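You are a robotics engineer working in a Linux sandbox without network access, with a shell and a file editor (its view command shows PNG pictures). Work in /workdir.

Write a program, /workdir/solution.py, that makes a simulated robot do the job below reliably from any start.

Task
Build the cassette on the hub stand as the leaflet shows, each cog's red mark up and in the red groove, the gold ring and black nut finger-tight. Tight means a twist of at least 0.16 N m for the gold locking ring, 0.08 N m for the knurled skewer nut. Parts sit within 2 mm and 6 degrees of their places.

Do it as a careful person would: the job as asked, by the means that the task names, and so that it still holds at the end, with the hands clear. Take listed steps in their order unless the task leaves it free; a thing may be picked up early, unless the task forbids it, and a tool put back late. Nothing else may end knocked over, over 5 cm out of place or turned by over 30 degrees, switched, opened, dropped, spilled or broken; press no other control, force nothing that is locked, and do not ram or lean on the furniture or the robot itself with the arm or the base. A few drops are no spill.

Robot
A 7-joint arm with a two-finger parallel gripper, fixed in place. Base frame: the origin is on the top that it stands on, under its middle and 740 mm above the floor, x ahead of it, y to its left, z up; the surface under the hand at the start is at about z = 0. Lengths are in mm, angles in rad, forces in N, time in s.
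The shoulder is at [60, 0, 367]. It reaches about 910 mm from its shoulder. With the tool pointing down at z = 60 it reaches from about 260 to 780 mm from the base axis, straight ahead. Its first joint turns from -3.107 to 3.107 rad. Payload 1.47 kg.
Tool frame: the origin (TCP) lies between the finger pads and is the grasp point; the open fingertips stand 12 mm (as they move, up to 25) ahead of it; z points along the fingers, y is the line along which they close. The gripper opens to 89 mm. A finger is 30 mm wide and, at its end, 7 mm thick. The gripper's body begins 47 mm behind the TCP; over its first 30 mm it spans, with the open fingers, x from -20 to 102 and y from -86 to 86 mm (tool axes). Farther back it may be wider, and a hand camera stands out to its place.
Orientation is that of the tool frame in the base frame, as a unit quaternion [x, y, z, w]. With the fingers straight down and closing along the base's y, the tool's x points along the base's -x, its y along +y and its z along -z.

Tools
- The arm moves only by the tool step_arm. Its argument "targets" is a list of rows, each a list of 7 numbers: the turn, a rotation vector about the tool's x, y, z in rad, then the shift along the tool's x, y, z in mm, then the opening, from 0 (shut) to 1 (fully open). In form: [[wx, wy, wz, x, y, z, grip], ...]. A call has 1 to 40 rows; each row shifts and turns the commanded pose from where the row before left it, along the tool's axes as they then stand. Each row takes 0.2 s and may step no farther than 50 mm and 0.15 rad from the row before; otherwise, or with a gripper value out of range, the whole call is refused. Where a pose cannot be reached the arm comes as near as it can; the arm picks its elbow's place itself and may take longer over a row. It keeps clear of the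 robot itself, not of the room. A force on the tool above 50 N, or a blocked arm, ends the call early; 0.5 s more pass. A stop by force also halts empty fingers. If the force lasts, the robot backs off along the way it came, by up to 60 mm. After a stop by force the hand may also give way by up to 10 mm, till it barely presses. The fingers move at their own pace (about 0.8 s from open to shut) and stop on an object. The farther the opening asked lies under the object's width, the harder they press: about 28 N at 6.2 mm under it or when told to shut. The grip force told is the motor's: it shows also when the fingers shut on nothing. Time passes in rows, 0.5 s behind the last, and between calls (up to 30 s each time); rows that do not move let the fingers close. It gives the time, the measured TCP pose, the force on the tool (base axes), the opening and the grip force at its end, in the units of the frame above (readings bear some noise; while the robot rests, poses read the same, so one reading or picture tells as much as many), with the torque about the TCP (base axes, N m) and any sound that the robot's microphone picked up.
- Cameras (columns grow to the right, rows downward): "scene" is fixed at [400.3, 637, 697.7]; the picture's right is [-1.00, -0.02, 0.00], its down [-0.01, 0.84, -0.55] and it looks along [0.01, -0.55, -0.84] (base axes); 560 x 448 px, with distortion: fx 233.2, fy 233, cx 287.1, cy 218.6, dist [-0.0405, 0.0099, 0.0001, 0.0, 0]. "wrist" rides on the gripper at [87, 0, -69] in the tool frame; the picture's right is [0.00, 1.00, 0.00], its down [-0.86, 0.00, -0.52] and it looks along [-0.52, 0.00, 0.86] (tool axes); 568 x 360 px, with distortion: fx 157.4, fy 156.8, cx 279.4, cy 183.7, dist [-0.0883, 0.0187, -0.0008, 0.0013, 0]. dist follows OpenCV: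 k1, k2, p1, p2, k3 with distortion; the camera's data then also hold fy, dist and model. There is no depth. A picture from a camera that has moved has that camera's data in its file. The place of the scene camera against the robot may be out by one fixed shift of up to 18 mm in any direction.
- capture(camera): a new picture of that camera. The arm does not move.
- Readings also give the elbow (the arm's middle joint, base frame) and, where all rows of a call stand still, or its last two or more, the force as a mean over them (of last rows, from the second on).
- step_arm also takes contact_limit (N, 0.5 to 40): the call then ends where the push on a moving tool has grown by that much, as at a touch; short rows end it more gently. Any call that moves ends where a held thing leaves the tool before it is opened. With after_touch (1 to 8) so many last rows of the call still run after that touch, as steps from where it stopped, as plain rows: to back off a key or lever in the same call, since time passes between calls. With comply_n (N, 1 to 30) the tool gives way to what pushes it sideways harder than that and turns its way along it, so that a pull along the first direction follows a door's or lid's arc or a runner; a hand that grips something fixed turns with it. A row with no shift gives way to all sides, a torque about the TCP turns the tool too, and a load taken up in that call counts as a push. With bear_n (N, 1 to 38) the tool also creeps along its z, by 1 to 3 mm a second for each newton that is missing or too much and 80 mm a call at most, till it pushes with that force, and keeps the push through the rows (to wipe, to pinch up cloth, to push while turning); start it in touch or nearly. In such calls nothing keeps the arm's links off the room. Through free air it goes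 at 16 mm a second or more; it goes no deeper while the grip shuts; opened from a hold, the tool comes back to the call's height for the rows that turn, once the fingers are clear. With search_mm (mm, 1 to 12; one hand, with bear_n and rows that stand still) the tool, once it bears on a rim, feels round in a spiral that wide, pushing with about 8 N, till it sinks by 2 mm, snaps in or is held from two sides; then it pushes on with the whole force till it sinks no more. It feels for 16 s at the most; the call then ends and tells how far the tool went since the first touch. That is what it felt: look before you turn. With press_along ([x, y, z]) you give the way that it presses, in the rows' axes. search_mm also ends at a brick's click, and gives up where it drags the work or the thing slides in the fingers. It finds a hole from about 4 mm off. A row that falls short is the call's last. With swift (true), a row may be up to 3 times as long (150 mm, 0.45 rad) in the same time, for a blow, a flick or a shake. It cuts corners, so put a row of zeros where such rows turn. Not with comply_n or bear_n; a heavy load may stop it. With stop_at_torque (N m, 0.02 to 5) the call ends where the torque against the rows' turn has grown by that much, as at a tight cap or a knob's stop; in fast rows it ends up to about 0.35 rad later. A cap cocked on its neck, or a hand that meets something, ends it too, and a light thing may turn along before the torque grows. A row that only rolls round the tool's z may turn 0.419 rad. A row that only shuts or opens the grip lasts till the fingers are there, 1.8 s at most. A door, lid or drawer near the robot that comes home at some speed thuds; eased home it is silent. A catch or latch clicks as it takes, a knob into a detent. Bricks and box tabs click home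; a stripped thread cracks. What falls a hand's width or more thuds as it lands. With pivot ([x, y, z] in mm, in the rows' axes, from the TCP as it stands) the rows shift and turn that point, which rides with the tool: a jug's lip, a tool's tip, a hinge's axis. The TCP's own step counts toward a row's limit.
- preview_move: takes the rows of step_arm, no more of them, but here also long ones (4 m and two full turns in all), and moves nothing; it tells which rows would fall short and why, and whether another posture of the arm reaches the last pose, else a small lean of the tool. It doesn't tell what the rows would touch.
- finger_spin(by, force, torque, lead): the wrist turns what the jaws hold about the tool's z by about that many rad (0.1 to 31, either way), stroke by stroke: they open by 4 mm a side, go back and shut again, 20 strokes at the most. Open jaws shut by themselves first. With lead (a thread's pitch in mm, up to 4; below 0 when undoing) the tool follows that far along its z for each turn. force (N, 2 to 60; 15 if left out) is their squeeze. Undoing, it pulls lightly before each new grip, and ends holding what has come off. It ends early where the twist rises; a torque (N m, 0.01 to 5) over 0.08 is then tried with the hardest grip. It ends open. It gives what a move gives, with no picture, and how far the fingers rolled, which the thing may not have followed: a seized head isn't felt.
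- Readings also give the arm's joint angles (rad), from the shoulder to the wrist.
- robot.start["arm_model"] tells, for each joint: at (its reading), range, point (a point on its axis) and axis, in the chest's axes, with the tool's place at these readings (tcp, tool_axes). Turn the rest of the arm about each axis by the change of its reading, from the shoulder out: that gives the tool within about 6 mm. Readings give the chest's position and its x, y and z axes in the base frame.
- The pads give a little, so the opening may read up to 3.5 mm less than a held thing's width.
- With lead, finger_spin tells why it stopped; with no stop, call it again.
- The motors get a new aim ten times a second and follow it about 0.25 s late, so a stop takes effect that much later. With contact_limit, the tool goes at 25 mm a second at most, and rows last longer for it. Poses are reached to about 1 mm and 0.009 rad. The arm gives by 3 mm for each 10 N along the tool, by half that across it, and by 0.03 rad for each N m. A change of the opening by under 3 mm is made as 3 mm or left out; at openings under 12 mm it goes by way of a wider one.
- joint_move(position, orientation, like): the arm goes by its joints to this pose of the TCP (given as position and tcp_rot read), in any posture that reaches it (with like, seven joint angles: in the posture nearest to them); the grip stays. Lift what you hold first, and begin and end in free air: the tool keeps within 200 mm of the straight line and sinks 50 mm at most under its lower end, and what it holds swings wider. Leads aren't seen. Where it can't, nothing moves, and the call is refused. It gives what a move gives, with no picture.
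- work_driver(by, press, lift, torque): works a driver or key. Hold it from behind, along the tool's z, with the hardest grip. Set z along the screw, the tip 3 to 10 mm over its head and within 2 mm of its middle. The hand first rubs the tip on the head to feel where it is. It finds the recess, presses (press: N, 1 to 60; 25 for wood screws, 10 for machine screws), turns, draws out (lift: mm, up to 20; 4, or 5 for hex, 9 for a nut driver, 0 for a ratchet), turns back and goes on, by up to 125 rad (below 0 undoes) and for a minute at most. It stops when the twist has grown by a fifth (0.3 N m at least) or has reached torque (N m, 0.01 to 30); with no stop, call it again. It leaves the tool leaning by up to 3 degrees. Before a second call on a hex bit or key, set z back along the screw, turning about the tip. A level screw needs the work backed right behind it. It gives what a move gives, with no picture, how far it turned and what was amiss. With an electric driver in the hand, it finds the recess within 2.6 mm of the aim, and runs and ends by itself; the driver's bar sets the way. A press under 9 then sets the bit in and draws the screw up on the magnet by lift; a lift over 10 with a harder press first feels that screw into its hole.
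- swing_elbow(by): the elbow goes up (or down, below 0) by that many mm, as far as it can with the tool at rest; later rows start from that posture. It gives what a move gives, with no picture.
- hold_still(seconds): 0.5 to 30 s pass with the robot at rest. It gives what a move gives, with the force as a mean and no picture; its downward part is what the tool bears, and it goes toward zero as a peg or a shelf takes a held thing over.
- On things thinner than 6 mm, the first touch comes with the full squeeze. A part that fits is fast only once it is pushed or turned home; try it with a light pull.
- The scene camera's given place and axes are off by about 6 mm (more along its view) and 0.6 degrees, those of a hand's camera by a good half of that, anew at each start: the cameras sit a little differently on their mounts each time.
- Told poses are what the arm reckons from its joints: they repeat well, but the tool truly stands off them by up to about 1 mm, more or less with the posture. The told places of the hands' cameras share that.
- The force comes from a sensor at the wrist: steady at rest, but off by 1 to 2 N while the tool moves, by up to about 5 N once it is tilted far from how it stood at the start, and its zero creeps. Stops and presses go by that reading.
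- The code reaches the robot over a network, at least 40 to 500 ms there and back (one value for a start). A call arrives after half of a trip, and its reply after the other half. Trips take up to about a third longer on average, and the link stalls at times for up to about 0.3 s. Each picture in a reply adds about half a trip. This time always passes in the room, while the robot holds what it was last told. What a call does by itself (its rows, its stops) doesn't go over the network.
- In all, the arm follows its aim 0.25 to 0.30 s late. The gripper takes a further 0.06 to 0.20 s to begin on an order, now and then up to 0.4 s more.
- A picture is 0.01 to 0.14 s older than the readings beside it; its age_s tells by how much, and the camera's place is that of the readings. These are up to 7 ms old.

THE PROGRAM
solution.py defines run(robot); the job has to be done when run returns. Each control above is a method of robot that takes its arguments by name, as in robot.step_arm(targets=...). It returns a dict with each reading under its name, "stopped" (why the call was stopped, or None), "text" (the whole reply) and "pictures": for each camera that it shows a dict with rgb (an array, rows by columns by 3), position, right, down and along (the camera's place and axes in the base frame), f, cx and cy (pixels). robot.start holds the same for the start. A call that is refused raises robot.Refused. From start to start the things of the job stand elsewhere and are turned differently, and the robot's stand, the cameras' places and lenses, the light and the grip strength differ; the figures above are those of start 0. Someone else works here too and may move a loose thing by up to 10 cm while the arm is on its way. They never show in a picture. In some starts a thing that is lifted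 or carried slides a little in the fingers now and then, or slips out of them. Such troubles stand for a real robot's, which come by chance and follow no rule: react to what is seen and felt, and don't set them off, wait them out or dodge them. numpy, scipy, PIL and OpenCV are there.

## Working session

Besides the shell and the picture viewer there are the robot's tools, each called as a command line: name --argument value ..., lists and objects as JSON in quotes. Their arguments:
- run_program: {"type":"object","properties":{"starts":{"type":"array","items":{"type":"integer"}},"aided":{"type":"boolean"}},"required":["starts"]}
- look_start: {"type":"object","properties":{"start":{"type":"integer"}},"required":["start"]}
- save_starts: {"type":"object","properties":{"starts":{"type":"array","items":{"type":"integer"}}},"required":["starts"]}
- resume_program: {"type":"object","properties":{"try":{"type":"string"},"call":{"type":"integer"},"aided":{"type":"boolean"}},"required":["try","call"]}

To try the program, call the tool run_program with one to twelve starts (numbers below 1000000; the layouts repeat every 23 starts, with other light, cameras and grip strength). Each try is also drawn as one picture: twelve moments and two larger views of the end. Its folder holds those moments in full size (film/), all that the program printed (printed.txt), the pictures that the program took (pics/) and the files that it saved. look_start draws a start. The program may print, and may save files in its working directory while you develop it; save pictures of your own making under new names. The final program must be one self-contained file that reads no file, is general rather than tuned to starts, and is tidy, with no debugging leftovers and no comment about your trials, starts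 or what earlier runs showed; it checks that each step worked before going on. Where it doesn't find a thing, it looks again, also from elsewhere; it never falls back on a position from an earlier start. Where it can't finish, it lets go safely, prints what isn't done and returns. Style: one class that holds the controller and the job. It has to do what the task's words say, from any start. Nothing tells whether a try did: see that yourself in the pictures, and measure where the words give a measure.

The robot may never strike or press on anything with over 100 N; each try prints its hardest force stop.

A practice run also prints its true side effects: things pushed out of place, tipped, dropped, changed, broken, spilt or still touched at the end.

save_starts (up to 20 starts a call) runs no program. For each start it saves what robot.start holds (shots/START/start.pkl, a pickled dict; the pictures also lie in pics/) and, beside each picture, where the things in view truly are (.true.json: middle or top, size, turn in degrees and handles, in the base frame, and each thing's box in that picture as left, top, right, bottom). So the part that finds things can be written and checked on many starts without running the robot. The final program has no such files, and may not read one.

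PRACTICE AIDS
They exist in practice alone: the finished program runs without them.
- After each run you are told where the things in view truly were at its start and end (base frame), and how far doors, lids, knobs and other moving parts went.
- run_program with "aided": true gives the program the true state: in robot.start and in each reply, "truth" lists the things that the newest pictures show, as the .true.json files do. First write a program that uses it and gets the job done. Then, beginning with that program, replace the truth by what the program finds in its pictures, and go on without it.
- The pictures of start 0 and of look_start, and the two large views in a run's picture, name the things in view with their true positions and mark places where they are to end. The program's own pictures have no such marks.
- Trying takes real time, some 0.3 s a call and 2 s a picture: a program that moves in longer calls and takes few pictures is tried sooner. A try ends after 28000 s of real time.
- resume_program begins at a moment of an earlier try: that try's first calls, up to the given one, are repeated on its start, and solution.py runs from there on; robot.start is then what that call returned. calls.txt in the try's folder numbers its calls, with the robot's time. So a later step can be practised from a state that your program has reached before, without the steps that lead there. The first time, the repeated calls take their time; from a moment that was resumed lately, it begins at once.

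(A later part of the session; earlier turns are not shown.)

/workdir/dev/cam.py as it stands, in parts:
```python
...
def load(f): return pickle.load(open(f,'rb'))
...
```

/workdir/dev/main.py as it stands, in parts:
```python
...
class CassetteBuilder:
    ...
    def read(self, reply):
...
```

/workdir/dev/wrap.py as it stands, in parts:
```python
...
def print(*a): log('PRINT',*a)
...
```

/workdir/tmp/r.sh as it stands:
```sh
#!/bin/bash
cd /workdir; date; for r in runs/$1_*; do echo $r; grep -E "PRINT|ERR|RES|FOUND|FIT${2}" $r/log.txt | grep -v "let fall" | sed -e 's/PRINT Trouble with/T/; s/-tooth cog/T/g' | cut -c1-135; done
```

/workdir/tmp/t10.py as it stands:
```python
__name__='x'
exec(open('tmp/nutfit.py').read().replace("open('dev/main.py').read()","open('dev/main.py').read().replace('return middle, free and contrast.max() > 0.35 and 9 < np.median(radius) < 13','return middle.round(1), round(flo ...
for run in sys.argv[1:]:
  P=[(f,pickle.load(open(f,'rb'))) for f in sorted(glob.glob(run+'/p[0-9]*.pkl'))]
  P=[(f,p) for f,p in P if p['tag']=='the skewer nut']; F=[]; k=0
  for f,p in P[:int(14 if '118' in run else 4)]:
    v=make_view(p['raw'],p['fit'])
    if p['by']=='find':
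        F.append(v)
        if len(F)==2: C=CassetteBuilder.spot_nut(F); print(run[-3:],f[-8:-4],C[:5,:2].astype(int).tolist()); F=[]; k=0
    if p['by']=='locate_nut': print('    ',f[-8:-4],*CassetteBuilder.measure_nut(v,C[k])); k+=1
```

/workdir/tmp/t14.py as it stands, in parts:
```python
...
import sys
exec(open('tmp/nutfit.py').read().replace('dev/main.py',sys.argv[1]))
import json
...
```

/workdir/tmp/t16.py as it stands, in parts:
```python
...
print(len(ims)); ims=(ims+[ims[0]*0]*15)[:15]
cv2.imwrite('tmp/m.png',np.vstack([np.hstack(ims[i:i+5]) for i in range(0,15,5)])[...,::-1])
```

run_program --starts '[124,125,126,127,128,129,130,131,132,134,135,139]'

```text
start 124: the program ran to its end; ended at 1129 s after 467 calls; force stops 0; side effects: none; picture: runs/036_start124/film.png
truly, at the start (base frame, mm): cog spacer middle [362.0, 68.0, 24.0], turned 38.0 degrees; thirty two tooth cog middle [552.0, 536.0, 78.0], turned -142.0 degrees; cog spacer middle [424.0, 116.0, 24.0], turned 38.0 degrees; twenty eight tooth cog middle [230.0, 284.0, 70.0], turned -142.0 degrees; cog spacer middle [485.0, 164.0, 24.0], turned 38.0 degrees; twenty four tooth cog middle [581.0, 499.0, 62.0], turned -142.0 degrees; cog spacer middle [546.0, 212.0, 24.0], turned 38.0 degrees; twenty one tooth cog middle [259.0, 247.0, 56.0], turned -142.0 degrees; cog spacer middle [608.0, 260.0, 24.0], turned 38.0 degrees; eighteen tooth cog middle [288.0, 210.0, 50.0], turned -142.0 degrees; cog spacer middle [669.0, 308.0, 24.0], turned 38.0 degrees; sixteen tooth cog middle [610.0, 462.0, 46.0], turned -142.0 degrees; cog spacer middle [731.0, 356.0, 24.0], turned 38.0 degrees; fourteen tooth cog middle [654.0, 398.0, 21.0], turned 13.0 degrees; twelve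 tooth cog middle [340.0, 151.0, 22.0], turned 78.0 degrees; gold locking ring middle [428.0, 208.0, 25.0], turned 38.0 degrees
truly, at the end (base frame, mm): thirty two tooth cog middle [428.0, 363.0, 130.0], turned 37.0 degrees; twenty eight tooth cog middle [428.0, 363.0, 135.0], turned 37.0 degrees; twenty four tooth cog middle [428.0, 363.0, 139.0], turned 37.0 degrees; twenty one tooth cog middle [428.0, 363.0, 144.0], turned 37.0 degrees; eighteen tooth cog middle [428.0, 363.0, 149.0], turned 37.0 degrees; sixteen tooth cog middle [428.0, 363.0, 153.0], turned 38.0 degrees; fourteen tooth cog middle [428.0, 363.0, 158.0], turned 39.0 degrees; twelve tooth cog middle [428.0, 363.0, 161.0], turned 38.0 degrees; gold locking ring middle [428.0, 363.0, 163.0], turned 148.0 degrees; knurled skewer nut middle [428.0, 363.0, 185.0], turned 89.0 degrees; hub stand middle [428.0, 363.0, 101.0], turned 38.0 degrees; cassette board middle [471.0, 308.0, 14.0], turned 38.0 degrees; cassette leaflet middle [310.0, 613.0, 133.0], turned 21.0 degrees; rusty bearing middle [183.0, 343.0, 24.0], turned -142.0 degrees; scrap tray middle [91.0, 290.0, 13.0], turned 38.0 degrees

start 125: the program ran to its end; ended at 901 s after 456 calls; force stops 0; side effects: none; picture: runs/036_start125/film.png
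truly, at the start (base frame, mm): cog spacer middle [328.0, -63.0, 24.0], turned 3.0 degrees; thirty two tooth cog middle [753.0, 213.0, 78.0], turned -177.0 degrees; cog spacer middle [406.0, -59.0, 24.0], turned 3.0 degrees; twenty eight tooth cog middle [343.0, 190.0, 70.0], turned -177.0 degrees; cog spacer middle [484.0, -54.0, 24.0], turned 3.0 degrees; twenty four tooth cog middle [755.0, 166.0, 62.0], turned -177.0 degrees; cog spacer middle [562.0, -50.0, 24.0], turned 3.0 degrees; twenty one tooth cog middle [346.0, 143.0, 56.0], turned -177.0 degrees; cog spacer middle [640.0, -46.0, 24.0], turned 3.0 degrees; eighteen tooth cog middle [348.0, 96.0, 50.0], turned -177.0 degrees; cog spacer middle [717.0, -41.0, 24.0], turned 3.0 degrees; sixteen tooth cog middle [758.0, 119.0, 46.0], turned -177.0 degrees; cog spacer middle [795.0, -37.0, 24.0], turned 3.0 degrees; fourteen tooth cog middle [757.0, 41.0, 21.0], turned -22.0 degrees; twelve tooth cog middle [358.0, 19.0, 22.0], turned 43.0 degrees; gold locking ring middle [463.0, 15.0, 25.0], turned 3.0 degrees
truly, at the end (base frame, mm): thirty two tooth cog middle [551.0, 142.0, 130.0], turned 2.0 degrees; twenty eight tooth cog middle [551.0, 142.0, 135.0], turned 2.0 degrees; twenty four tooth cog middle [551.0, 142.0, 139.0], turned 2.0 degrees; twenty one tooth cog middle [551.0, 142.0, 144.0], turned 2.0 degrees; eighteen tooth cog middle [551.0, 142.0, 149.0], turned 2.0 degrees; sixteen tooth cog middle [551.0, 142.0, 153.0], turned 3.0 degrees; fourteen tooth cog middle [551.0, 142.0, 158.0], turned 2.0 degrees; twelve tooth cog middle [551.0, 142.0, 161.0], turned 3.0 degrees; gold locking ring middle [551.0, 142.0, 163.0], turned 121.0 degrees; knurled skewer nut middle [551.0, 142.0, 185.0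], turned -114.0 degrees; hub stand middle [551.0, 142.0, 101.0], turned 3.0 degrees; cassette board middle [555.0, 72.0, 14.0], turned 3.0 degrees; rusty bearing middle [339.0, 265.0, 24.0], turned -177.0 degrees; cassette leaflet middle [593.0, 447.0, 133.0], turned 7.0 degrees; scrap tray middle [234.0, 275.0, 13.0], turned 3.0 degrees

start 126: the program ran to its end; ended at 943 s after 456 calls; force stops 0; side effects: none; picture: runs/036_start126/film.png
truly, at the start (base frame, mm): cog spacer middle [315.0, -191.0, 24.0], turned 4.0 degrees; thirty two tooth cog middle [734.0, 94.0, 78.0], turned -176.0 degrees; cog spacer middle [393.0, -185.0, 24.0], turned 4.0 degrees; twenty eight tooth cog middle [325.0, 63.0, 70.0], turned -176.0 degrees; cog spacer middle [470.0, -179.0, 24.0], turned 4.0 degrees; twenty four tooth cog middle [737.0, 47.0, 62.0], turned -176.0 degrees; cog spacer middle [548.0, -173.0, 24.0], turned 4.0 degrees; twenty one tooth cog middle [328.0, 16.0, 56.0], turned -176.0 degrees; cog spacer middle [626.0, -167.0, 24.0], turned 4.0 degrees; eighteen tooth cog middle [332.0, -31.0, 50.0], turned -176.0 degrees; cog spacer middle [704.0, -161.0, 24.0], turned 4.0 degrees; sixteen tooth cog middle [741.0, 0.0, 46.0], turned -176.0 degrees; cog spacer middle [781.0, -155.0, 24.0], turned 4.0 degrees; fourteen tooth cog middle [742.0, -78.0, 21.0], turned -21.0 degrees; twelve tooth cog middle [343.0, -108.0, 22.0], turned 44.0 degrees; gold locking ring middle [448.0, -110.0, 25.0], turned 4.0 degrees
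truly, at the end (base frame, mm): thirty two tooth cog middle [534.0, 19.0, 130.0], turned 4.0 degrees; twenty eight tooth cog middle [534.0, 19.0, 135.0], turned 4.0 degrees; twenty four tooth cog middle [534.0, 19.0, 139.0], turned 3.0 degrees; twenty one tooth cog middle [534.0, 19.0, 144.0], turned 3.0 degrees; eighteen tooth cog middle [534.0, 19.0, 149.0], turned 4.0 degrees; sixteen tooth cog middle [534.0, 19.0, 153.0], turned 4.0 degrees; fourteen tooth cog middle [534.0, 19.0, 158.0], turned 3.0 degrees; twelve tooth cog middle [534.0, 19.0, 161.0], turned 3.0 degrees; gold locking ring middle [534.0, 19.0, 163.0], turned 109.0 degrees; knurled skewer nut middle [534.0, 19.0, 185.0], turned 153.0 degrees; hub stand middle [534.0, 19.0, 101.0], turned 4.0 degrees; cassette board middle [538.0, -50.0, 14.0], turned 4.0 degrees; rusty bearing middle [319.0, 138.0, 24.0], turned -176.0 degrees; cassette leaflet middle [603.0, 339.0, 133.0], turned 2.0 degrees; scrap tray middle [213.0, 145.0, 13.0], turned 4.0 degrees

start 127: the program ran to its end; ended at 1076 s after 481 calls; force stops 0; side effects: none; picture: runs/036_start127/film.png
truly, at the start (base frame, mm): cog spacer middle [324.0, -63.0, 24.0], turned 0.0 degrees; thirty two tooth cog middle [762.0, 190.0, 78.0], turned -180.0 degrees; cog spacer middle [402.0, -63.0, 24.0], turned 0.0 degrees; twenty eight tooth cog middle [352.0, 189.0, 70.0], turned -180.0 degrees; cog spacer middle [480.0, -63.0, 24.0], turned 0.0 degrees; twenty four tooth cog middle [762.0, 143.0, 62.0], turned -180.0 degrees; cog spacer middle [558.0, -62.0, 24.0], turned 0.0 degrees; twenty one tooth cog middle [352.0, 142.0, 56.0], turned -180.0 degrees; cog spacer middle [636.0, -62.0, 24.0], turned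 0.0 degrees; eighteen tooth cog middle [352.0, 95.0, 50.0], turned -180.0 degrees; cog spacer middle [714.0, -62.0, 24.0], turned 0.0 degrees; sixteen tooth cog middle [762.0, 96.0, 46.0], turned -180.0 degrees; cog spacer middle [792.0, -61.0, 24.0], turned 0.0 degrees; fourteen tooth cog middle [757.0, 19.0, 21.0], turned -25.0 degrees; twelve tooth cog middle [357.0, 17.0, 22.0], turned 40.0 degrees; gold locking ring middle [462.0, 7.0, 25.0], turned 0.0 degrees
truly, at the end (base frame, mm): thirty two tooth cog middle [557.0, 130.0, 130.0], turned 0.0 degrees; twenty eight tooth cog middle [557.0, 130.0, 135.0], turned -1.0 degrees; twenty four tooth cog middle [557.0, 130.0, 139.0], turned -1.0 degrees; twenty one tooth cog middle [557.0, 130.0, 144.0], turned -1.0 degrees; eighteen tooth cog middle [557.0, 130.0, 149.0], turned -1.0 degrees; sixteen tooth cog middle [557.0, 130.0, 153.0], turned 0.0 degrees; fourteen tooth cog middle [557.0, 130.0, 158.0], turned 1.0 degrees; twelve tooth cog middle [557.0, 130.0, 161.0], turned 1.0 degrees; gold locking ring middle [557.0, 130.0, 163.0], turned 111.0 degrees; knurled skewer nut middle [557.0, 130.0, 185.0], turned -31.0 degrees; hub stand middle [557.0, 130.0, 101.0], turned 0.0 degrees; cassette board middle [557.0, 60.0, 14.0], turned 0.0 degrees; cassette leaflet middle [630.0, 336.0, 133.0], turned -1.0 degrees; rusty bearing middle [351.0, 264.0, 24.0], turned -180.0 degrees; scrap tray middle [246.0, 278.0, 13.0], turned 0.0 degrees

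start 128: the program ran to its end; ended at 1067 s after 467 calls; force stops 0; side effects: none; picture: runs/036_start128/film.png
truly, at the start (base frame, mm): cog spacer middle [295.0, -125.0, 24.0], turned -6.0 degrees; thirty two tooth cog middle [757.0, 82.0, 78.0], turned 174.0 degrees; cog spacer middle [373.0, -133.0, 24.0], turned -6.0 degrees; twenty eight tooth cog middle [349.0, 122.0, 70.0], turned 174.0 degrees; cog spacer middle [450.0, -141.0, 24.0], turned -6.0 degrees; twenty four tooth cog middle [752.0, 35.0, 62.0], turned 174.0 degrees; cog spacer middle [528.0, -148.0, 24.0], turned -6.0 degrees; twenty one tooth cog middle [344.0, 76.0, 56.0], turned 174.0 degrees; cog spacer middle [606.0, -156.0, 24.0], turned -6.0 degrees; eighteen tooth cog middle [340.0, 29.0, 50.0], turned 174.0 degrees; cog spacer middle [683.0, -164.0, 24.0], turned -6.0 degrees; sixteen tooth cog middle [748.0, -12.0, 46.0], turned 174.0 degrees; cog spacer middle [761.0, -172.0, 24.0], turned -6.0 degrees; fourteen tooth cog middle [735.0, -89.0, 21.0], turned -31.0 degrees; twelve tooth cog middle [337.0, -49.0, 22.0], turned 34.0 degrees; gold locking ring middle [440.0, -69.0, 25.0], turned -6.0 degrees
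truly, at the end (base frame, mm): thirty two tooth cog middle [547.0, 43.0, 130.0], turned -7.0 degrees; twenty eight tooth cog middle [547.0, 43.0, 135.0], turned -7.0 degrees; twenty four tooth cog middle [547.0, 43.0, 139.0], turned -7.0 degrees; twenty one tooth cog middle [547.0, 43.0, 144.0], turned -7.0 degrees; eighteen tooth cog middle [547.0, 43.0, 149.0], turned -7.0 degrees; sixteen tooth cog middle [547.0, 43.0, 153.0], turned -5.0 degrees; fourteen tooth cog middle [547.0, 43.0, 158.0], turned -5.0 degrees; twelve tooth cog middle [547.0, 43.0, 161.0], turned -6.0 degrees; gold locking ring middle [547.0, 43.0, 163.0], turned 111.0 degrees; knurled skewer nut middle [547.0, 43.0, 185.0], turned 61.0 degrees; hub stand middle [547.0, 43.0, 101.0], turned -6.0 degrees; cassette board middle [540.0, -27.0, 14.0], turned -6.0 degrees; cassette leaflet middle [677.0, 245.0, 133.0], turned -5.0 degrees; rusty bearing middle [356.0, 197.0, 24.0], turned 174.0 degrees; scrap tray middle [253.0, 223.0, 13.0], turned -6.0 degrees

start 129: the program ran to its end; ended at 1018 s after 467 calls; force stops 0; side effects: none; picture: runs/036_start129/film.png
truly, at the start (base frame, mm): cog spacer middle [426.0, -68.0, 24.0], turned 40.0 degrees; thirty two tooth cog middle [596.0, 408.0, 78.0], turned -140.0 degrees; cog spacer middle [485.0, -18.0, 24.0], turned 40.0 degrees; twenty eight tooth cog middle [284.0, 142.0, 70.0], turned -140.0 degrees; cog spacer middle [544.0, 33.0, 24.0], turned 40.0 degrees; twenty four tooth cog middle [627.0, 372.0, 62.0], turned -140.0 degrees; cog spacer middle [604.0, 84.0, 24.0], turned 40.0 degrees; twenty one tooth cog middle [315.0, 106.0, 56.0], turned -140.0 degrees; cog spacer middle [663.0, 134.0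, 24.0], turned 40.0 degrees; eighteen tooth cog middle [345.0, 71.0, 50.0], turned -140.0 degrees; cog spacer middle [722.0, 185.0, 24.0], turned 40.0 degrees; sixteen tooth cog middle [657.0, 337.0, 46.0], turned -140.0 degrees; cog spacer middle [782.0, 235.0, 24.0], turned 40.0 degrees; fourteen tooth cog middle [704.0, 274.0, 21.0], turned 15.0 degrees; twelve tooth cog middle [399.0, 15.0, 22.0], turned 80.0 degrees; gold locking ring middle [486.0, 75.0, 25.0], turned 40.0 degrees
truly, at the end (base frame, mm): thirty two tooth cog middle [479.0, 230.0, 130.0], turned 40.0 degrees; twenty eight tooth cog middle [479.0, 230.0, 135.0], turned 39.0 degrees; twenty four tooth cog middle [479.0, 230.0, 139.0], turned 39.0 degrees; twenty one tooth cog middle [479.0, 230.0, 144.0], turned 39.0 degrees; eighteen tooth cog middle [479.0, 230.0, 149.0], turned 39.0 degrees; sixteen tooth cog middle [479.0, 230.0, 153.0], turned 40.0 degrees; fourteen tooth cog middle [479.0, 230.0, 158.0], turned 40.0 degrees; twelve tooth cog middle [479.0, 230.0, 161.0], turned 39.0 degrees; gold locking ring middle [479.0, 230.0, 163.0], turned 148.0 degrees; knurled skewer nut middle [361.0, 221.0, 22.0], turned 24.0 degrees; hub stand middle [479.0, 230.0, 101.0], turned 40.0 degrees; rusty bearing middle [235.0, 199.0, 24.0], turned -140.0 degrees; cassette board middle [524.0, 177.0, 14.0], turned 40.0 degrees; scrap tray middle [146.0, 143.0, 13.0], turned 40.0 degrees; cassette leaflet middle [389.0, 537.0, 133.0], turned 30.0 degrees

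start 130: the program ran to its end; ended at 1000 s after 474 calls; force stops 0; side effects: none; picture: runs/036_start130/film.png
truly, at the start (base frame, mm): cog spacer middle [333.0, -81.0, 24.0], turned -2.0 degrees; thirty two tooth cog middle [779.0, 158.0, 78.0], turned 178.0 degrees; cog spacer middle [411.0, -83.0, 24.0], turned -2.0 degrees; twenty eight tooth cog middle [369.0, 170.0, 70.0], turned 178.0 degrees; cog spacer middle [489.0, -86.0, 24.0], turned -2.0 degrees; twenty four tooth cog middle [777.0, 111.0, 62.0], turned 178.0 degrees; cog spacer middle [567.0, -88.0, 24.0], turned -2.0 degrees; twenty one tooth cog middle [367.0, 123.0, 56.0], turned 178.0 degrees; cog spacer middle [645.0, -90.0, 24.0], turned -2.0 degrees; eighteen tooth cog middle [366.0, 76.0, 50.0], turned 178.0 degrees; cog spacer middle [723.0, -92.0, 24.0], turned -2.0 degrees; sixteen tooth cog middle [776.0, 64.0, 46.0], turned 178.0 degrees; cog spacer middle [801.0, -94.0, 24.0], turned -2.0 degrees; fourteen tooth cog middle [769.0, -13.0, 21.0], turned -27.0 degrees; twelve tooth cog middle [369.0, -2.0, 22.0], turned 38.0 degrees; gold locking ring middle [474.0, -15.0, 25.0], turned -2.0 degrees
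truly, at the end (base frame, mm): thirty two tooth cog middle [572.0, 104.0, 130.0], turned -3.0 degrees; twenty eight tooth cog middle [572.0, 104.0, 135.0], turned -2.0 degrees; twenty four tooth cog middle [572.0, 104.0, 139.0], turned -2.0 degrees; twenty one tooth cog middle [572.0, 104.0, 144.0], turned -3.0 degrees; eighteen tooth cog middle [572.0, 104.0, 149.0], turned -3.0 degrees; sixteen tooth cog middle [572.0, 104.0, 153.0], turned -2.0 degrees; fourteen tooth cog middle [572.0, 104.0, 158.0], turned -1.0 degrees; twelve tooth cog middle [572.0, 104.0, 161.0], turned -1.0 degrees; gold locking ring middle [572.0, 104.0, 163.0], turned 119.0 degrees; knurled skewer nut middle [572.0, 104.0, 185.0], turned -35.0 degrees; hub stand middle [572.0, 104.0, 101.0], turned -2.0 degrees; cassette board middle [570.0, 34.0, 14.0], turned -2.0 degrees; cassette leaflet middle [658.0, 358.0, 133.0], turned 10.0 degrees; rusty bearing middle [371.0, 245.0, 24.0], turned 178.0 degrees; scrap tray middle [266.0, 263.0, 13.0], turned -2.0 degrees

start 131: the program ran to its end; ended at 1030 s after 451 calls; force stops 0; side effects: none; picture: runs/036_start131/film.png
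truly, at the start (base frame, mm): cog spacer middle [287.0, -101.0, 24.0], turned 6.0 degrees; thirty two tooth cog middle [696.0, 197.0, 78.0], turned -174.0 degrees; cog spacer middle [364.0, -93.0, 24.0], turned 6.0 degrees; twenty eight tooth cog middle [288.0, 152.0, 70.0], turned -174.0 degrees; cog spacer middle [442.0, -84.0, 24.0], turned 6.0 degrees; twenty four tooth cog middle [701.0, 150.0, 62.0], turned -174.0 degrees; cog spacer middle [520.0, -76.0, 24.0], turned 6.0 degrees; twenty one tooth cog middle [293.0, 105.0, 56.0], turned -174.0 degrees; cog spacer middle [597.0, -67.0, 24.0], turned 6.0 degrees; eighteen tooth cog middle [299.0, 59.0, 50.0], turned -174.0 degrees; sixteen tooth cog middle [706.0, 103.0, 46.0], turned -174.0 degrees; fourteen tooth cog middle [710.0, 26.0, 21.0], turned -19.0 degrees; twelve tooth cog middle [312.0, -18.0, 22.0], turned 46.0 degrees; gold locking ring middle [417.0, -17.0, 25.0], turned 6.0 degrees; knurled skewer nut middle [576.0, -116.0, 10.0], turned -167.0 degrees; hub stand middle [499.0, 115.0, 101.0], turned 6.0 degrees
truly, at the end (base frame, mm): thirty two tooth cog middle [499.0, 115.0, 130.0], turned 6.0 degrees; twenty eight tooth cog middle [499.0, 115.0, 135.0], turned 5.0 degrees; twenty four tooth cog middle [499.0, 115.0, 139.0], turned 5.0 degrees; twenty one tooth cog middle [499.0, 115.0, 144.0], turned 5.0 degrees; eighteen tooth cog middle [499.0, 115.0, 149.0], turned 5.0 degrees; sixteen tooth cog middle [499.0, 115.0, 153.0], turned 5.0 degrees; fourteen tooth cog middle [499.0, 115.0, 158.0], turned 5.0 degrees; twelve tooth cog middle [499.0, 115.0, 161.0], turned 5.0 degrees; gold locking ring middle [499.0, 115.0, 163.0], turned 121.0 degrees; knurled skewer nut middle [499.0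, 115.0, 185.0], turned 104.0 degrees; hub stand middle [499.0, 115.0, 101.0], turned 6.0 degrees; cassette board middle [506.0, 46.0, 14.0], turned 6.0 degrees; rusty bearing middle [280.0, 227.0, 24.0], turned -174.0 degrees; cassette leaflet middle [608.0, 404.0, 133.0], turned 3.0 degrees; scrap tray middle [174.0, 230.0, 13.0], turned 6.0 degrees

start 132: the program ran to its end; ended at 1093 s after 468 calls; force stops 0; side effects: none; picture: runs/036_start132/film.png
truly, at the start (base frame, mm): cog spacer middle [353.0, -11.0, 24.0], turned 39.0 degrees; thirty two tooth cog middle [534.0, 462.0, 78.0], turned -141.0 degrees; cog spacer middle [413.0, 38.0, 24.0], turned 39.0 degrees; twenty eight tooth cog middle [216.0, 202.0, 70.0], turned -141.0 degrees; cog spacer middle [474.0, 88.0, 24.0], turned 39.0 degrees; twenty four tooth cog middle [563.0, 425.0, 62.0], turned -141.0 degrees; cog spacer middle [534.0, 137.0, 24.0], turned 39.0 degrees; twenty one tooth cog middle [246.0, 166.0, 56.0], turned -141.0 degrees; cog spacer middle [594.0, 186.0, 24.0], turned 39.0 degrees; eighteen tooth cog middle [275.0, 129.0, 50.0], turned -141.0 degrees; cog spacer middle [655.0, 236.0, 24.0], turned 39.0 degrees; sixteen tooth cog middle [593.0, 389.0, 46.0], turned -141.0 degrees; cog spacer middle [715.0, 285.0, 24.0], turned 39.0 degrees; fourteen tooth cog middle [638.0, 325.0, 21.0], turned 14.0 degrees; twelve tooth cog middle [328.0, 72.0, 22.0], turned 79.0 degrees; gold locking ring middle [416.0, 131.0, 25.0], turned 39.0 degrees
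truly, at the end (base frame, mm): thirty two tooth cog middle [413.0, 286.0, 130.0], turned 39.0 degrees; twenty eight tooth cog middle [413.0, 286.0, 135.0], turned 38.0 degrees; twenty four tooth cog middle [413.0, 286.0, 139.0], turned 38.0 degrees; twenty one tooth cog middle [413.0, 286.0, 144.0], turned 38.0 degrees; eighteen tooth cog middle [413.0, 286.0, 149.0], turned 38.0 degrees; sixteen tooth cog middle [413.0, 286.0, 153.0], turned 39.0 degrees; fourteen tooth cog middle [413.0, 286.0, 158.0], turned 39.0 degrees; twelve tooth cog middle [413.0, 286.0, 161.0], turned 38.0 degrees; gold locking ring middle [413.0, 286.0, 163.0], turned 158.0 degrees; knurled skewer nut middle [413.0, 286.0, 185.0], turned -25.0 degrees; hub stand middle [413.0, 286.0, 101.0], turned 39.0 degrees; cassette board middle [457.0, 232.0, 14.0], turned 39.0 degrees; rusty bearing middle [168.0, 261.0, 24.0], turned -141.0 degrees; cassette leaflet middle [286.0, 562.0, 133.0], turned 30.0 degrees; scrap tray middle [78.0, 206.0, 13.0], turned 39.0 degrees

start 134: the program ran to its end; ended at 1015 s after 508 calls; force stops 0; side effects: none; picture: runs/036_start134/film.png
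truly, at the start (base frame, mm): cog spacer middle [302.0, -227.0, 24.0], turned 1.0 degrees; thirty two tooth cog middle [735.0, 34.0, 78.0], turned -179.0 degrees; cog spacer middle [380.0, -225.0, 24.0], turned 1.0 degrees; twenty eight tooth cog middle [325.0, 25.0, 70.0], turned -179.0 degrees; cog spacer middle [458.0, -224.0, 24.0], turned 1.0 degrees; twenty four tooth cog middle [736.0, -13.0, 62.0], turned -179.0 degrees; cog spacer middle [536.0, -222.0, 24.0], turned 1.0 degrees; twenty one tooth cog middle [326.0, -22.0, 56.0], turned -179.0 degrees; cog spacer middle [614.0, -220.0, 24.0], turned 1.0 degrees; eighteen tooth cog middle [327.0, -69.0, 50.0], turned -179.0 degrees; cog spacer middle [691.0, -219.0, 24.0], turned 1.0 degrees; sixteen tooth cog middle [737.0, -60.0, 46.0], turned -179.0 degrees; cog spacer middle [769.0, -217.0, 24.0], turned 1.0 degrees; fourteen tooth cog middle [734.0, -138.0, 21.0], turned -24.0 degrees; twelve tooth cog middle [334.0, -146.0, 22.0], turned 41.0 degrees; gold locking ring middle [439.0, -154.0, 25.0], turned 1.0 degrees
truly, at the end (base frame, mm): thirty two tooth cog middle [531.0, -29.0, 130.0], turned 1.0 degrees; twenty eight tooth cog middle [532.0, -29.0, 135.0], turned 0.0 degrees; twenty four tooth cog middle [532.0, -29.0, 139.0], turned 0.0 degrees; twenty one tooth cog middle [532.0, -29.0, 144.0], turned 0.0 degrees; eighteen tooth cog middle [532.0, -29.0, 149.0], turned 0.0 degrees; sixteen tooth cog middle [532.0, -29.0, 153.0], turned 0.0 degrees; fourteen tooth cog middle [532.0, -29.0, 158.0], turned 2.0 degrees; twelve tooth cog middle [532.0, -29.0, 161.0], turned 1.0 degrees; gold locking ring middle [532.0, -29.0, 163.0], turned 112.0 degrees; knurled skewer nut middle [532.0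, -29.0, 185.0], turned -149.0 degrees; hub stand middle [532.0, -29.0, 101.0], turned 1.0 degrees; cassette board middle [533.0, -99.0, 14.0], turned 1.0 degrees; cassette leaflet middle [674.0, 215.0, 133.0], turned 10.0 degrees; rusty bearing middle [324.0, 101.0, 24.0], turned -179.0 degrees; scrap tray middle [218.0, 113.0, 13.0], turned 1.0 degrees

start 135: the program ran to its end; ended at 1001 s after 475 calls; force stops 0; side effects: none; picture: runs/036_start135/film.png
truly, at the start (base frame, mm): cog spacer middle [304.0, -180.0, 24.0], turned -2.0 degrees; thirty two tooth cog middle [751.0, 57.0, 78.0], turned 178.0 degrees; cog spacer middle [381.0, -182.0, 24.0], turned -2.0 degrees; twenty eight tooth cog middle [341.0, 71.0, 70.0], turned 178.0 degrees; cog spacer middle [459.0, -185.0, 24.0], turned -2.0 degrees; twenty four tooth cog middle [749.0, 10.0, 62.0], turned 178.0 degrees; cog spacer middle [537.0, -188.0, 24.0], turned -2.0 degrees; twenty one tooth cog middle [339.0, 24.0, 56.0], turned 178.0 degrees; cog spacer middle [615.0, -190.0, 24.0], turned -2.0 degrees; eighteen tooth cog middle [338.0, -23.0, 50.0], turned 178.0 degrees; cog spacer middle [693.0, -193.0, 24.0], turned -2.0 degrees; sixteen tooth cog middle [748.0, -37.0, 46.0], turned 178.0 degrees; cog spacer middle [771.0, -195.0, 24.0], turned -2.0 degrees; fourteen tooth cog middle [740.0, -114.0, 21.0], turned -27.0 degrees; twelve tooth cog middle [340.0, -101.0, 22.0], turned 38.0 degrees; gold locking ring middle [445.0, -115.0, 25.0], turned -2.0 degrees
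truly, at the end (base frame, mm): thirty two tooth cog middle [544.0, 4.0, 130.0], turned -3.0 degrees; twenty eight tooth cog middle [544.0, 4.0, 135.0], turned -3.0 degrees; twenty four tooth cog middle [544.0, 4.0, 139.0], turned -3.0 degrees; twenty one tooth cog middle [544.0, 4.0, 144.0], turned -3.0 degrees; eighteen tooth cog middle [544.0, 4.0, 149.0], turned -3.0 degrees; sixteen tooth cog middle [544.0, 4.0, 153.0], turned -1.0 degrees; fourteen tooth cog middle [544.0, 4.0, 158.0], turned -1.0 degrees; twelve tooth cog middle [544.0, 4.0, 161.0], turned -1.0 degrees; gold locking ring middle [544.0, 4.0, 163.0], turned 112.0 degrees; knurled skewer nut middle [544.0, 4.0, 185.0], turned 138.0 degrees; hub stand middle [544.0, 4.0, 101.0], turned -2.0 degrees; cassette board middle [542.0, -66.0, 14.0], turned -2.0 degrees; cassette leaflet middle [610.0, 268.0, 133.0], turned -9.0 degrees; rusty bearing middle [343.0, 146.0, 24.0], turned 178.0 degrees; scrap tray middle [239.0, 164.0, 13.0], turned -2.0 degrees

start 139: the program ran to its end; ended at 1013 s after 491 calls; force stops 0; side effects: none; picture: runs/036_start139/film.png
truly, at the start (base frame, mm): cog spacer middle [314.0, -224.0, 24.0], turned -1.0 degrees; thirty two tooth cog middle [759.0, 18.0, 78.0], turned 179.0 degrees; cog spacer middle [392.0, -226.0, 24.0], turned -1.0 degrees; twenty eight tooth cog middle [349.0, 27.0, 70.0], turned 179.0 degrees; cog spacer middle [470.0, -228.0, 24.0], turned -1.0 degrees; twenty four tooth cog middle [758.0, -29.0, 62.0], turned 179.0 degrees; cog spacer middle [548.0, -230.0, 24.0], turned -1.0 degrees; twenty one tooth cog middle [348.0, -20.0, 56.0], turned 179.0 degrees; cog spacer middle [626.0, -231.0, 24.0],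 turned -1.0 degrees; eighteen tooth cog middle [347.0, -67.0, 50.0], turned 179.0 degrees; cog spacer middle [704.0, -233.0, 24.0], turned -1.0 degrees; sixteen tooth cog middle [757.0, -76.0, 46.0], turned 179.0 degrees; cog spacer middle [782.0, -235.0, 24.0], turned -1.0 degrees; fourteen tooth cog middle [750.0, -154.0, 21.0], turned -26.0 degrees; twelve tooth cog middle [350.0, -145.0, 22.0], turned 39.0 degrees; gold locking ring middle [455.0, -157.0, 25.0], turned -1.0 degrees
truly, at the end (base frame, mm): thirty two tooth cog middle [553.0, -38.0, 130.0], turned -2.0 degrees; twenty eight tooth cog middle [553.0, -38.0, 135.0], turned -2.0 degrees; twenty four tooth cog middle [553.0, -38.0, 139.0], turned -2.0 degrees; twenty one tooth cog middle [553.0, -38.0, 144.0], turned -2.0 degrees; eighteen tooth cog middle [553.0, -38.0, 149.0], turned -2.0 degrees; sixteen tooth cog middle [553.0, -38.0, 153.0], turned -2.0 degrees; fourteen tooth cog middle [553.0, -38.0, 158.0], turned -1.0 degrees; twelve tooth cog middle [553.0, -38.0, 161.0], turned -1.0 degrees; gold locking ring middle [553.0, -38.0, 163.0], turned 111.0 degrees; knurled skewer nut middle [553.0, -38.0, 185.0], turned 144.0 degrees; hub stand middle [553.0, -38.0, 101.0], turned -1.0 degrees; cassette board middle [551.0, -108.0, 14.0], turned -1.0 degrees; cassette leaflet middle [613.0, 234.0, 133.0], turned -11.0 degrees; rusty bearing middle [351.0, 102.0, 24.0], turned 179.0 degrees; scrap tray middle [246.0, 119.0, 13.0], turned -1.0 degrees
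```

```bash
cd /workdir; tmp/r.sh 036; awk '/== the skewer nut/{f=1} f' runs/036_start129/log.txt | grep -v -E "track|MOVE|find" | cut -c1-160 | head -40
```

```text
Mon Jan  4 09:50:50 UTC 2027
runs/036_start124
FOUND (-100.7 147.4 22.0) n (0.00 0.00 1.00) mark (-0.00 -1.00 -0.00) []
runs/036_start125
FOUND (-112.3 151.4 22.0) n (0.00 0.00 1.00) mark (-0.00 -1.00 -0.00) []
runs/036_start126
FOUND (97.6 146.0 22.0) n (0.00 0.00 1.00) mark (-0.00 -1.00 -0.00) []
runs/036_start127
FOUND (-124.8 225.5 22.0) n (0.00 0.00 1.00) mark (-0.00 -1.00 -0.00) []
runs/036_start128
FOUND (105.8 221.9 22.0) n (0.00 0.00 1.00) mark (-0.00 -1.00 -0.00) []
runs/036_start129
FOUND (-96.8 262.2 22.0) n (0.00 0.00 1.00) mark (-0.00 -1.00 -0.00) []
T the skewer nut: a place is out of reach
FOUND (-96.7 262.2 22.0) n (0.00 0.00 1.00) mark (-0.00 -1.00 -0.00) []
T the skewer nut: a place is out of reach
FOUND (-97.0 262.4 22.0) n (0.00 0.00 1.00) mark (-0.00 -1.00 -0.00) []
T the skewer nut: a place is out of reach
FOUND (-96.6 262.6 22.0) n (0.00 0.00 1.00) mark (-0.00 -1.00 -0.00) []
T the skewer nut: a place is out of reach
FOUND (-96.9 262.4 22.0) n (0.00 0.00 1.00) mark (-0.00 -1.00 -0.00) []
T the skewer nut: a place is out of reach
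PRINT Stopped: the skewer nut could not be fitted. Not done: the skewer nut
runs/036_start130
FOUND (-44.1 77.7 22.0) n (0.00 0.00 1.00) mark (-0.00 -1.00 -0.00) []
runs/036_start131
FOUND (51.5 -46.7 10.0) n (0.00 0.00 1.00) mark (-0.00 -1.00 -0.00) []
runs/036_start132
FOUND (151.8 237.6 22.0) n (0.00 0.00 1.00) mark (-0.00 -1.00 -0.00) []
runs/036_start134
T the 16T: stopped in row 4: the held thing left the tool; the commanded pose is now the measured one
FIT 1.58 (212.2 220.5 36.3) (0.15 -0.45 0.88)
FIT 1.32 (204.4 158.7 46.5) (0.00 -1.00 -0.00)
FOUND (204.4 158.7 46.5) n (0.00 -1.00 -0.00) mark (-0.08 -0.00 1.00) []
T the 14T: stopped in row 13: the held thing left the tool; the commanded pose is now the measured one
FIT 3.46 (94.1 134.6 20.7) (0.22 -0.03 0.97)
FOUND (94.1 134.6 19.8) n (0.22 -0.03 0.97) mark (-0.67 -0.73 0.13) []
FOUND (19.1 58.4 22.0) n (0.00 0.00 1.00) mark (-0.00 -1.00 -0.00) []
runs/036_start135
T the 18T: stopped in row 4: the held thing left the tool; the commanded pose is now the measured one
FIT 0.99 (-202.8 159.3 48.8) (-0.21 -0.36 0.91)
FIT 0.91 (-205.8 159.8 49.5) (0.00 -1.00 0.03)
FOUND (-205.8 159.8 49.5) n (0.00 -1.00 0.03) mark (-0.09 0.03 1.00) []
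FOUND (-40.2 66.7 22.0) n (0.00 0.00 1.00) mark (-0.00 -1.00 -0.00) []
runs/036_start139
T the 24T: stopped in row 5: the held thing left the tool; the commanded pose is now the measured one
FIT 0.92 (204.4 207.4 61.5) (-0.02 -1.00 -0.01)
FIT 0.91 (204.4 206.8 61.7) (0.00 -1.00 0.00)
FOUND (204.4 206.8 61.7) n (0.00 -1.00 0.00) mark (-0.10 0.00 0.99) []
FOUND (99.3 274.7 22.0) n (0.00 0.00 1.00) mark (-0.00 -1.00 -0.00) []
== the skewer nut
377 810s withdraw P(-0.4 191.7 240.1) e(-0.9 0.1 0.1) F(0.3 0.2 0.5)  g 47.2 
387 830s locate_nut/jump P(-100.6 256.0 270.0)  F(0.2 0.1 0.6)  g 88.3 
388 832s reach_over P(-101.4 255.6 240.2) e(-0.6 -0.0 0.2) F(-0.0 0.1 0.6)  g 30.4 
389 838s reach_over/feel P(-101.0 256.2 89.7) e(-0.3 0.6 -0.1) F(0.3 0.2 0.9)  g 30.4 
390 839s reach_over P(-101.3 256.1 89.8) e(-0.5 0.6 0.0) F(0.2 0.1 0.7)  g 30.4 
392 842s withdraw P(-101.5 256.1 240.0) e(-0.8 0.5 0.0) F(0.2 0.1 0.6)  g 30.4 
FOUND (-96.8 262.2 22.0) n (0.00 0.00 1.00) mark (-0.00 -1.00 -0.00) []
393 846s reach_over P(-98.1 267.8 239.1) e(-1.4 -4.4 -0.9) F(0.3 0.3 0.7)  g 30.4  out of reach, approached as far as the arm can: row 13 (row 13: joint 7 at it
PRINT Trouble with the skewer nut: a place is out of reach
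394 847s mount/grip P(-98.1 267.4 239.9) e(0.0 -0.4 0.8) F(0.2 0.1 0.6)  g 30.4 
395 848s withdraw P(-98.6 267.8 270.5) e(-0.5 0.0 1.4) F(0.0 0.4 0.5)  g 30.4 
405 872s locate_nut/jump P(-98.9 255.5 269.9)  F(-0.1 0.2 0.6)  g 88.8 
406 874s reach_over P(-99.2 255.5 239.9) e(-0.4 -0.0 -0.1) F(0.2 0.5 0.6)  g 30.1 
407 880s reach_over/feel P(-99.2 255.9 89.2) e(-0.5 0.4 -0.6) F(0.1 0.2 0.6)  g 30.1 
408 882s reach_over P(-99.3 255.8 89.3) e(-0.6 0.2 -0.5) F(0.1 0.2 0.5)  g 30.1 
410 884s withdraw P(-99.6 256.3 240.4) e(-0.9 0.7 0.4) F(0.3 0.3 0.5)  g 30.1 
FOUND (-96.7 262.2 22.0) n (0.00 0.00 1.00) mark (-0.00 -1.00 -0.00) []
411 888s reach_over P(-98.0 267.8 239.1) e(-1.3 -4.4 -0.9) F(0.1 0.2 0.6)  g 30.1  out of reach, approached as far as the arm can: row 13 (row 13: joint 7 at it
PRINT Trouble with the skewer nut: a place is out of reach
412 889s mount/grip P(-97.9 267.5 239.6) e(0.1 -0.3 0.5) F(0.1 0.2 0.6)  g 30.1 
413 890s withdraw P(-98.0 267.2 270.4) e(-0.0 -0.6 1.3) F(0.1 0.0 0.7)  g 30.1 
423 914s locate_nut/jump P(-100.8 255.5 269.9)  F(0.1 0.2 0.7)  g 88.8 
424 916s reach_over P(-100.8 255.3 240.3) e(-0.1 -0.2 0.3) F(0.1 0.2 0.4)  g 30.1 
425 922s reach_over/feel P(-101.7 255.9 89.5) e(-1.0 0.3 -0.3) F(0.3 0.1 0.7)  g 30.1 
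426 923s reach_over P(-101.9 255.9 89.7) e(-1.2 0.3 -0.1) F(0.2 0.2 0.7)  g 30.1 
428 926s withdraw P(-101.8 255.8 240.3) e(-1.1 0.2 0.3) F(0.1 0.3 0.5)  g 30.1 
FOUND (-97.0 262.4 22.0) n (0.00 0.00 1.00) mark (-0.00 -1.00 -0.00) []
429 930s reach_over P(-100.0 267.0 239.6) e(-3.0 -1.5 -0.4) F(-0.0 0.3 0.5)  g 30.1  out of reach, approached as far as the arm can: row 13 (row 13: joint 2, 7 
PRINT Trouble with the skewer nut: a place is out of reach
430 931s mount/grip P(-99.9 266.5 240.4) e(0.1 -0.5 0.8) F(0.0 0.3 0.6)  g 30.1 
431 932s withdraw P(-100.0 266.8 270.5) e(-0.1 -0.2 0.9) F(-0.0 0.1 0.6)  g 30.1 
441 956s locate_nut/jump P(-100.7 255.4 269.8)  F(0.2 -0.1 0.6)  g 88.8 
442 958s reach_over P(-101.0 255.2 240.3) e(-0.3 -0.4 0.3) F(0.0 0.5 0.8)  g 29.6 
443 965s reach_over/feel P(-101.3 255.5 89.0) e(-0.6 -0.1 -0.8) F(0.0 0.4 0.7)  g 29.6 
444 966s reach_over P(-101.5 255.4 89.2) e(-0.8 -0.2 -0.6) F(0.1 0.3 0.7)  g 29.6 
446 968s withdraw P(-101.1 256.2 239.8) e(-0.3 0.7 -0.2) F(-0.2 0.4 0.4)  g 29.6 
FOUND (-96.6 262.6 22.0) n (0.00 0.00 1.00) mark (-0.00 -1.00 -0.00) []
447 973s reach_over P(-100.0 267.5 240.0) e(-3.4 -1.3 0.0) F(0.1 0.4 0.5)  g 29.6  out of reach, approached as far as the arm can: row 13 (row 13: joint 2, 7 at
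PRINT Trouble with the skewer nut: a place is out of reach
```

```bash
cd /workdir; grep -H "left the tool" runs/0{23,31,35,36}_*/log.txt | grep -v PRINT | cut -c1-170; python3 - <<'E'
s=open('tmp/t10.py').read()
s=s.replace("'return middle, free and contrast.max() > 0.35 and 9 < np.median(radius) < 13'","'return middle, room > 4 and contrast.max() > (0.35 if plain else 0.6) and 9 < np.median(radius) < 13'").replace("round(float(np.median(radius)),1)","round(float(np.median(radius)),1), round(room), plain")
open('tmp/t10.py','w').write(s)
E
python3 tmp/t10.py runs/036_*
```

```text
runs/023_start36/log.txt:281 523s screw H(2.2 -0.3 173.7) e(1.8 -0.1 4.8) F(-0.6 -0.8 1.6) T-0.01 q7 -2.5 g 28.1 STOP stopped in row 3: the held thing left the tool; =M
runs/023_start39/log.txt:187 448s carry P(169.5 80.2 239.1)  F(0.7 0.2 0.2)  g 52.8 STOP stopped in row 8: the held thing left the tool; =M
runs/023_start39/log.txt:TROUBLE stopped in row 8: the held thing left the tool; the commanded pose is now the measured one
runs/023_start41/log.txt:238 514s carry H(4.2 5.4 189.3)  F(-0.9 0.1 2.9)  g 30.4 STOP heard: thud stops so far: 2, the hardest at 55 N stopped in row 14: the held thing 
runs/023_start41/log.txt:TROUBLE stopped in row 14: the held thing left the tool; the commanded pose is now the measured one
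runs/023_start43/log.txt:206 444s thread_lying_cog/search H(-1.8 4.5 169.7) e(-1.1 3.9 -5.5) F(1.3 1.7 3.1)  g 43.2 STOP the tool went since the first touch: [-1.0, 3.6, 
runs/031_start101/log.txt:396 934s stroke/grip P(0.9 192.3 192.4)  F(-0.1 0.5 2.8) T-0.02 q7 -2.8 g 32.6 STOP stopped in row 1: the held thing left the tool; =M
runs/031_start101/log.txt:400 941s stroke/grip P(1.5 192.6 192.3)  F(-0.1 -0.4 1.9) T-0.01 q7 -2.8 g 32.6 STOP stopped in row 1: the held thing left the tool; =M
runs/031_start101/log.txt:414 965s stroke/grip P(0.9 193.0 192.4)  F(0.9 0.9 2.5) T-0.02 q7 -2.8 g 31.8 STOP stopped in row 1: the held thing left the tool; =M
runs/031_start102/log.txt:387 750s stroke/grip P(1.0 193.8 193.5)  F(-0.3 -0.9 2.8) T-0.01 q7 -2.5 g 31.5 STOP stopped in row 1: the held thing left the tool; =M
runs/031_start103/log.txt:398 884s stroke/grip P(1.1 193.8 192.6)  F(-0.2 0.9 2.6) T-0.01 q7 -0.1 g 31.9 STOP stopped in row 1: the held thing left the tool; =M
runs/031_start106/log.txt:397 860s stroke P(-0.1 190.4 192.3)  F(-0.5 -0.6 2.5) T0.00 q7 -2.1 g 31.6 STOP stopped in row 2: the held thing left the tool; =M
runs/031_start107/log.txt:416 846s stroke P(1.7 192.6 192.1)  F(-0.7 -0.2 0.4) T-0.01 q7 -2.3 g 30.8 STOP stopped in row 2: the held thing left the tool; =M
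runs/031_start111/log.txt:408 840s stroke/grip P(0.6 190.8 192.5)  F(0.3 0.2 2.2) T-0.01 q7 -2.8 g 32.3 STOP stopped in row 1: the held thing left the tool; =M
runs/035_start112/log.txt:282 631s carry P(198.6 80.4 55.5)  F(-0.5 -0.0 -0.4)  g 53.4 STOP stopped in row 5: the held thing left the tool; =M
runs/035_start119/log.txt:297 598s carry P(200.4 80.2 65.5)  F(-0.1 0.4 0.0)  g 52.7 STOP stopped in row 6: the held thing left the tool; =M
runs/035_start122/log.txt:237 595s carry P(-218.3 170.4 188.2)  F(-0.9 -0.5 -0.1)  g 0.0 STOP stops so far: 1 stopped in row 5: the held thing left the tool; =M
runs/036_start134/log.txt:247 496s carry P(191.8 158.6 178.9)  F(0.7 -1.5 -1.2)  g 0.0 STOP stopped in row 4: the held thing left the tool; =M
runs/036_start134/log.txt:310 621s carry P(75.6 150.4 209.1)  F(-0.1 -0.8 -0.7)  g 52.7 STOP heard: thud stopped in row 13: the held thing left the tool; =M
runs/036_start135/log.txt:201 425s carry P(-216.2 158.3 183.0)  F(0.1 0.3 0.4)  g 0.0 STOP stopped in row 4: the held thing left the tool; =M
runs/036_start139/log.txt:126 271s carry P(191.6 205.0 241.1)  F(0.0 -0.3 -0.5)  g 0.0 STOP stopped in row 5: the held thing left the tool; =M
124 p409 [[-102, 148], [-192, 278], [172, 240], [206, 240], [-174, 240]]
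     p414 [-100.7  147.4   22. ] 1.07 11.0 58 True
125 p391 [[-112, 150], [-196, 278]]
     p396 [-112.3  151.4   22. ] 1.37 10.5 51 True
126 p396 [[98, 146], [174, 240], [158, 154], [228, 240], [-188, 278]]
     p401 [ 97.6 146.   22. ] 0.37 11.0 66 True
127 p418 [[-124, 216], [-196, 278], [172, 240], [158, 156]]
     p423 [-124.8  225.5   22. ] 1.53 10.9 41 True
128 p403 [[106, 214], [176, 240], [230, 240], [-194, 276], [-188, 240]]
     p408 [105.8 221.9  22. ] 0.69 11.4 58 True
129 p386 [[-98, 254], [-188, 280], [174, 240]]
     p391 [-96.8 262.2  22. ] 1.17 11.2 66 True
130 p404 [[-42, 78], [204, 240], [-194, 278], [-228, 240], [-176, 240]]
     p409 [-44.1  77.7  22. ] 1.29 10.6 32 True
131 p388 [[42, -42], [-184, 280]]
     p393 [ 51.5 -46.7  10. ] 0.9 10.2 33 True
132 p386 [[104, 200], [-192, 278], [228, 240], [174, 240], [-174, 240]]
     p391 [111.5 205.3  22. ] -0.32 10.7 52 True
134 p445 [[22, 60], [-182, 280]]
     p452 [19.1 58.4 22. ] 1.34 11.1 40 True
135 p410 [[-40, 68], [-194, 278], [174, 240], [-176, 240]]
     p415 [-40.2  66.7  22. ] 1.07 10.5 35 True
139 p433 [[100, 268], [228, 240], [-174, 240], [172, 240], [-182, 278]]
     p438 [ 99.3 274.7  22. ] 1.13 10.1 66 False
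```

```bash
cd /workdir; python3 - <<'E'
import pickle,cv2,numpy as np,glob
exec(open('dev/main.py').read())
ims=[]
for r in (126,128,132):
  for f in sorted(glob.glob(f'runs/036_start{r}/p[34]*.pkl')):
    p=pickle.load(open(f,'rb'))
    if p['by']=='locate_nut':
        im=p['raw']['rgb'].copy(); cv2.putText(im,f[9:],(5,15),0,.5,(255,0,0),1); ims.append(im)
print(len(ims)); ims=(ims+[ims[0]*0]*6)[:6]
cv2.imwrite('tmp/m.png',np.vstack([np.hstack(ims[:3]),np.hstack(ims[3:])])[...,::-1])
E
awk '/== the skewer nut/{f=1} f' runs/036_start132/log.txt | grep -v -E "track|MOVE|find" | cut -c1-120 | head -40
```

```text
6
== the skewer nut
377 871s withdraw P(-0.2 191.6 239.6) e(-0.4 -0.2 -0.4) F(-0.0 0.3 0.1)  g 47.2 
387 892s locate_nut/jump P(109.3 200.3 269.7)  F(0.5 -0.4 0.6)  g 88.3 
388 894s reach_over P(109.4 199.9 239.8) e(0.3 -0.1 -0.2) F(0.5 -0.2 0.8)  g 29.5 
389 901s reach_over/feel P(108.5 199.7 89.2) e(-0.7 -0.3 -0.1) F(0.7 -0.6 0.7)  g 29.5 
390 902s reach_over P(108.5 199.7 89.4) e(-0.7 -0.3 0.1) F(0.6 -0.5 0.7)  g 29.5 
392 905s withdraw P(107.7 199.7 239.8) e(-1.4 -0.3 -0.2) F(0.4 -0.3 -0.3)  g 29.5 
393 909s locate_nut/jump P(-192.0 278.1 269.8)  F(0.3 0.2 0.2)  g 29.5 
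394 910s reach_over P(-192.2 278.0 240.0) e(-0.2 -0.0 0.0) F(0.3 0.2 0.4)  g 29.5 
395 917s reach_over/feel P(-191.8 277.9 89.8) e(0.2 -0.1 -0.2) F(-0.2 -0.2 0.4)  g 29.5 
396 918s reach_over P(-192.1 277.8 89.9) e(-0.1 -0.2 -0.1) F(-0.1 0.0 0.4)  g 29.5 
398 920s withdraw P(-192.6 278.6 240.0) e(-0.6 0.6 0.0) F(0.1 0.0 0.4)  g 29.5 
399 926s locate_nut/jump P(170.0 244.5 269.4)  F(0.1 0.1 0.1)  g 29.5 
400 928s reach_over P(169.8 245.0 240.2) e(-0.2 0.0 0.2) F(0.4 -0.6 0.1)  g 29.5 
401 936s reach_over/feel P(228.3 244.6 91.0) e(0.3 -0.4 1.0) F(0.5 0.3 0.3)  g 29.5 
402 937s reach_over P(228.2 244.8 90.9) e(0.2 -0.2 0.9) F(0.4 0.2 0.2)  g 29.5 
404 940s withdraw P(169.5 244.9 239.6) e(-0.5 -0.1 -0.4) F(0.5 -0.3 0.3)  g 29.5 
405 942s locate_nut/jump P(170.2 239.9 270.4)  F(0.5 -0.2 0.4)  g 29.5 
406 944s reach_over P(169.5 239.9 239.9) e(-0.5 -0.1 -0.1) F(0.4 -0.2 0.5)  g 29.5 
407 951s reach_over/feel P(174.1 240.5 89.7) e(0.1 0.5 -0.3) F(0.2 -0.2 0.4)  g 29.5 
408 952s reach_over P(174.1 240.5 90.0) e(0.1 0.5 0.0) F(0.3 -0.3 0.3)  g 29.5 
410 954s withdraw P(170.4 240.7 239.2) e(0.4 0.7 -0.8) F(0.3 -0.3 -0.2)  g 29.5 
FOUND (151.8 237.6 22.0) n (0.00 0.00 1.00) mark (-0.00 -1.00 -0.00) []
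411 957s reach_over P(152.7 238.5 240.5) e(0.9 0.8 0.5) F(0.7 -0.1 0.7)  g 29.5 
412 958s reach_over P(152.2 237.5 239.4) e(0.3 -0.1 -0.6) F(0.7 -0.2 1.0)  g 29.5 
413 966s reach_over/feel P(152.0 237.5 63.6) e(0.2 -0.1 -0.4) F(0.1 -0.5 1.1)  g 29.5 
414 967s reach_over P(151.8 237.4 63.7) e(-0.0 -0.2 -0.3) F(0.3 -0.5 1.1)  g 29.5 
415 970s take/feel P(151.6 237.7 45.3)  F(0.5 0.2 1.0)  g 29.5 STOP
416 971s take P(151.7 237.5 45.3) e(0.1 -0.2 -0.6) F(0.4 -0.1 0.8)  g 29.5 
417 972s take/grip P(151.8 237.4 46.2) e(0.2 -0.3 0.3) F(0.5 -0.1 0.5)  g 26.5 
418 974s take/grip P(151.8 237.4 46.1) e(0.2 -0.3 0.2) F(0.5 0.0 0.4)  g 23.7 
419 976s take/grip P(151.8 237.4 46.1) e(0.2 -0.3 0.2) F(0.5 0.0 0.5)  g 20.4 
420 977s take/grip P(151.8 237.4 46.1) e(0.2 -0.3 0.2) F(0.5 -0.0 0.6)  g 19.2 
421 981s carry H(-0.9 0.1 227.1) e(-0.8 0.1 -0.9) F(0.1 0.0 0.8)  g 19.2 
422 982s mount_nut H(-0.2 0.1 205.7) e(-0.3 0.1 -0.3) F(0.3 0.1 0.7)  g 19.2 
423 986s mount_nut/feel H(0.2 -0.2 190.3)  F(0.5 -0.4 0.4)  g 19.2 STOP
424 987s mount_nut/feel H(0.2 -0.2 190.2)  F(0.4 -0.3 0.5)  g 19.2 STOP
425 989s mount_nut/feel H(0.2 -0.2 190.2)  F(0.5 -0.4 0.4)  g 19.2 STOP
426 990s mount_nut H(0.1 -0.3 190.2) e(0.0 0.0 -0.1) F(0.7 -0.1 0.4)  g 19.2 
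427 991s let_go/grip P(-0.1 191.7 214.3) e(-0.1 0.1 -0.1) F(0.4 -0.2 0.4)  g 27.2 
```

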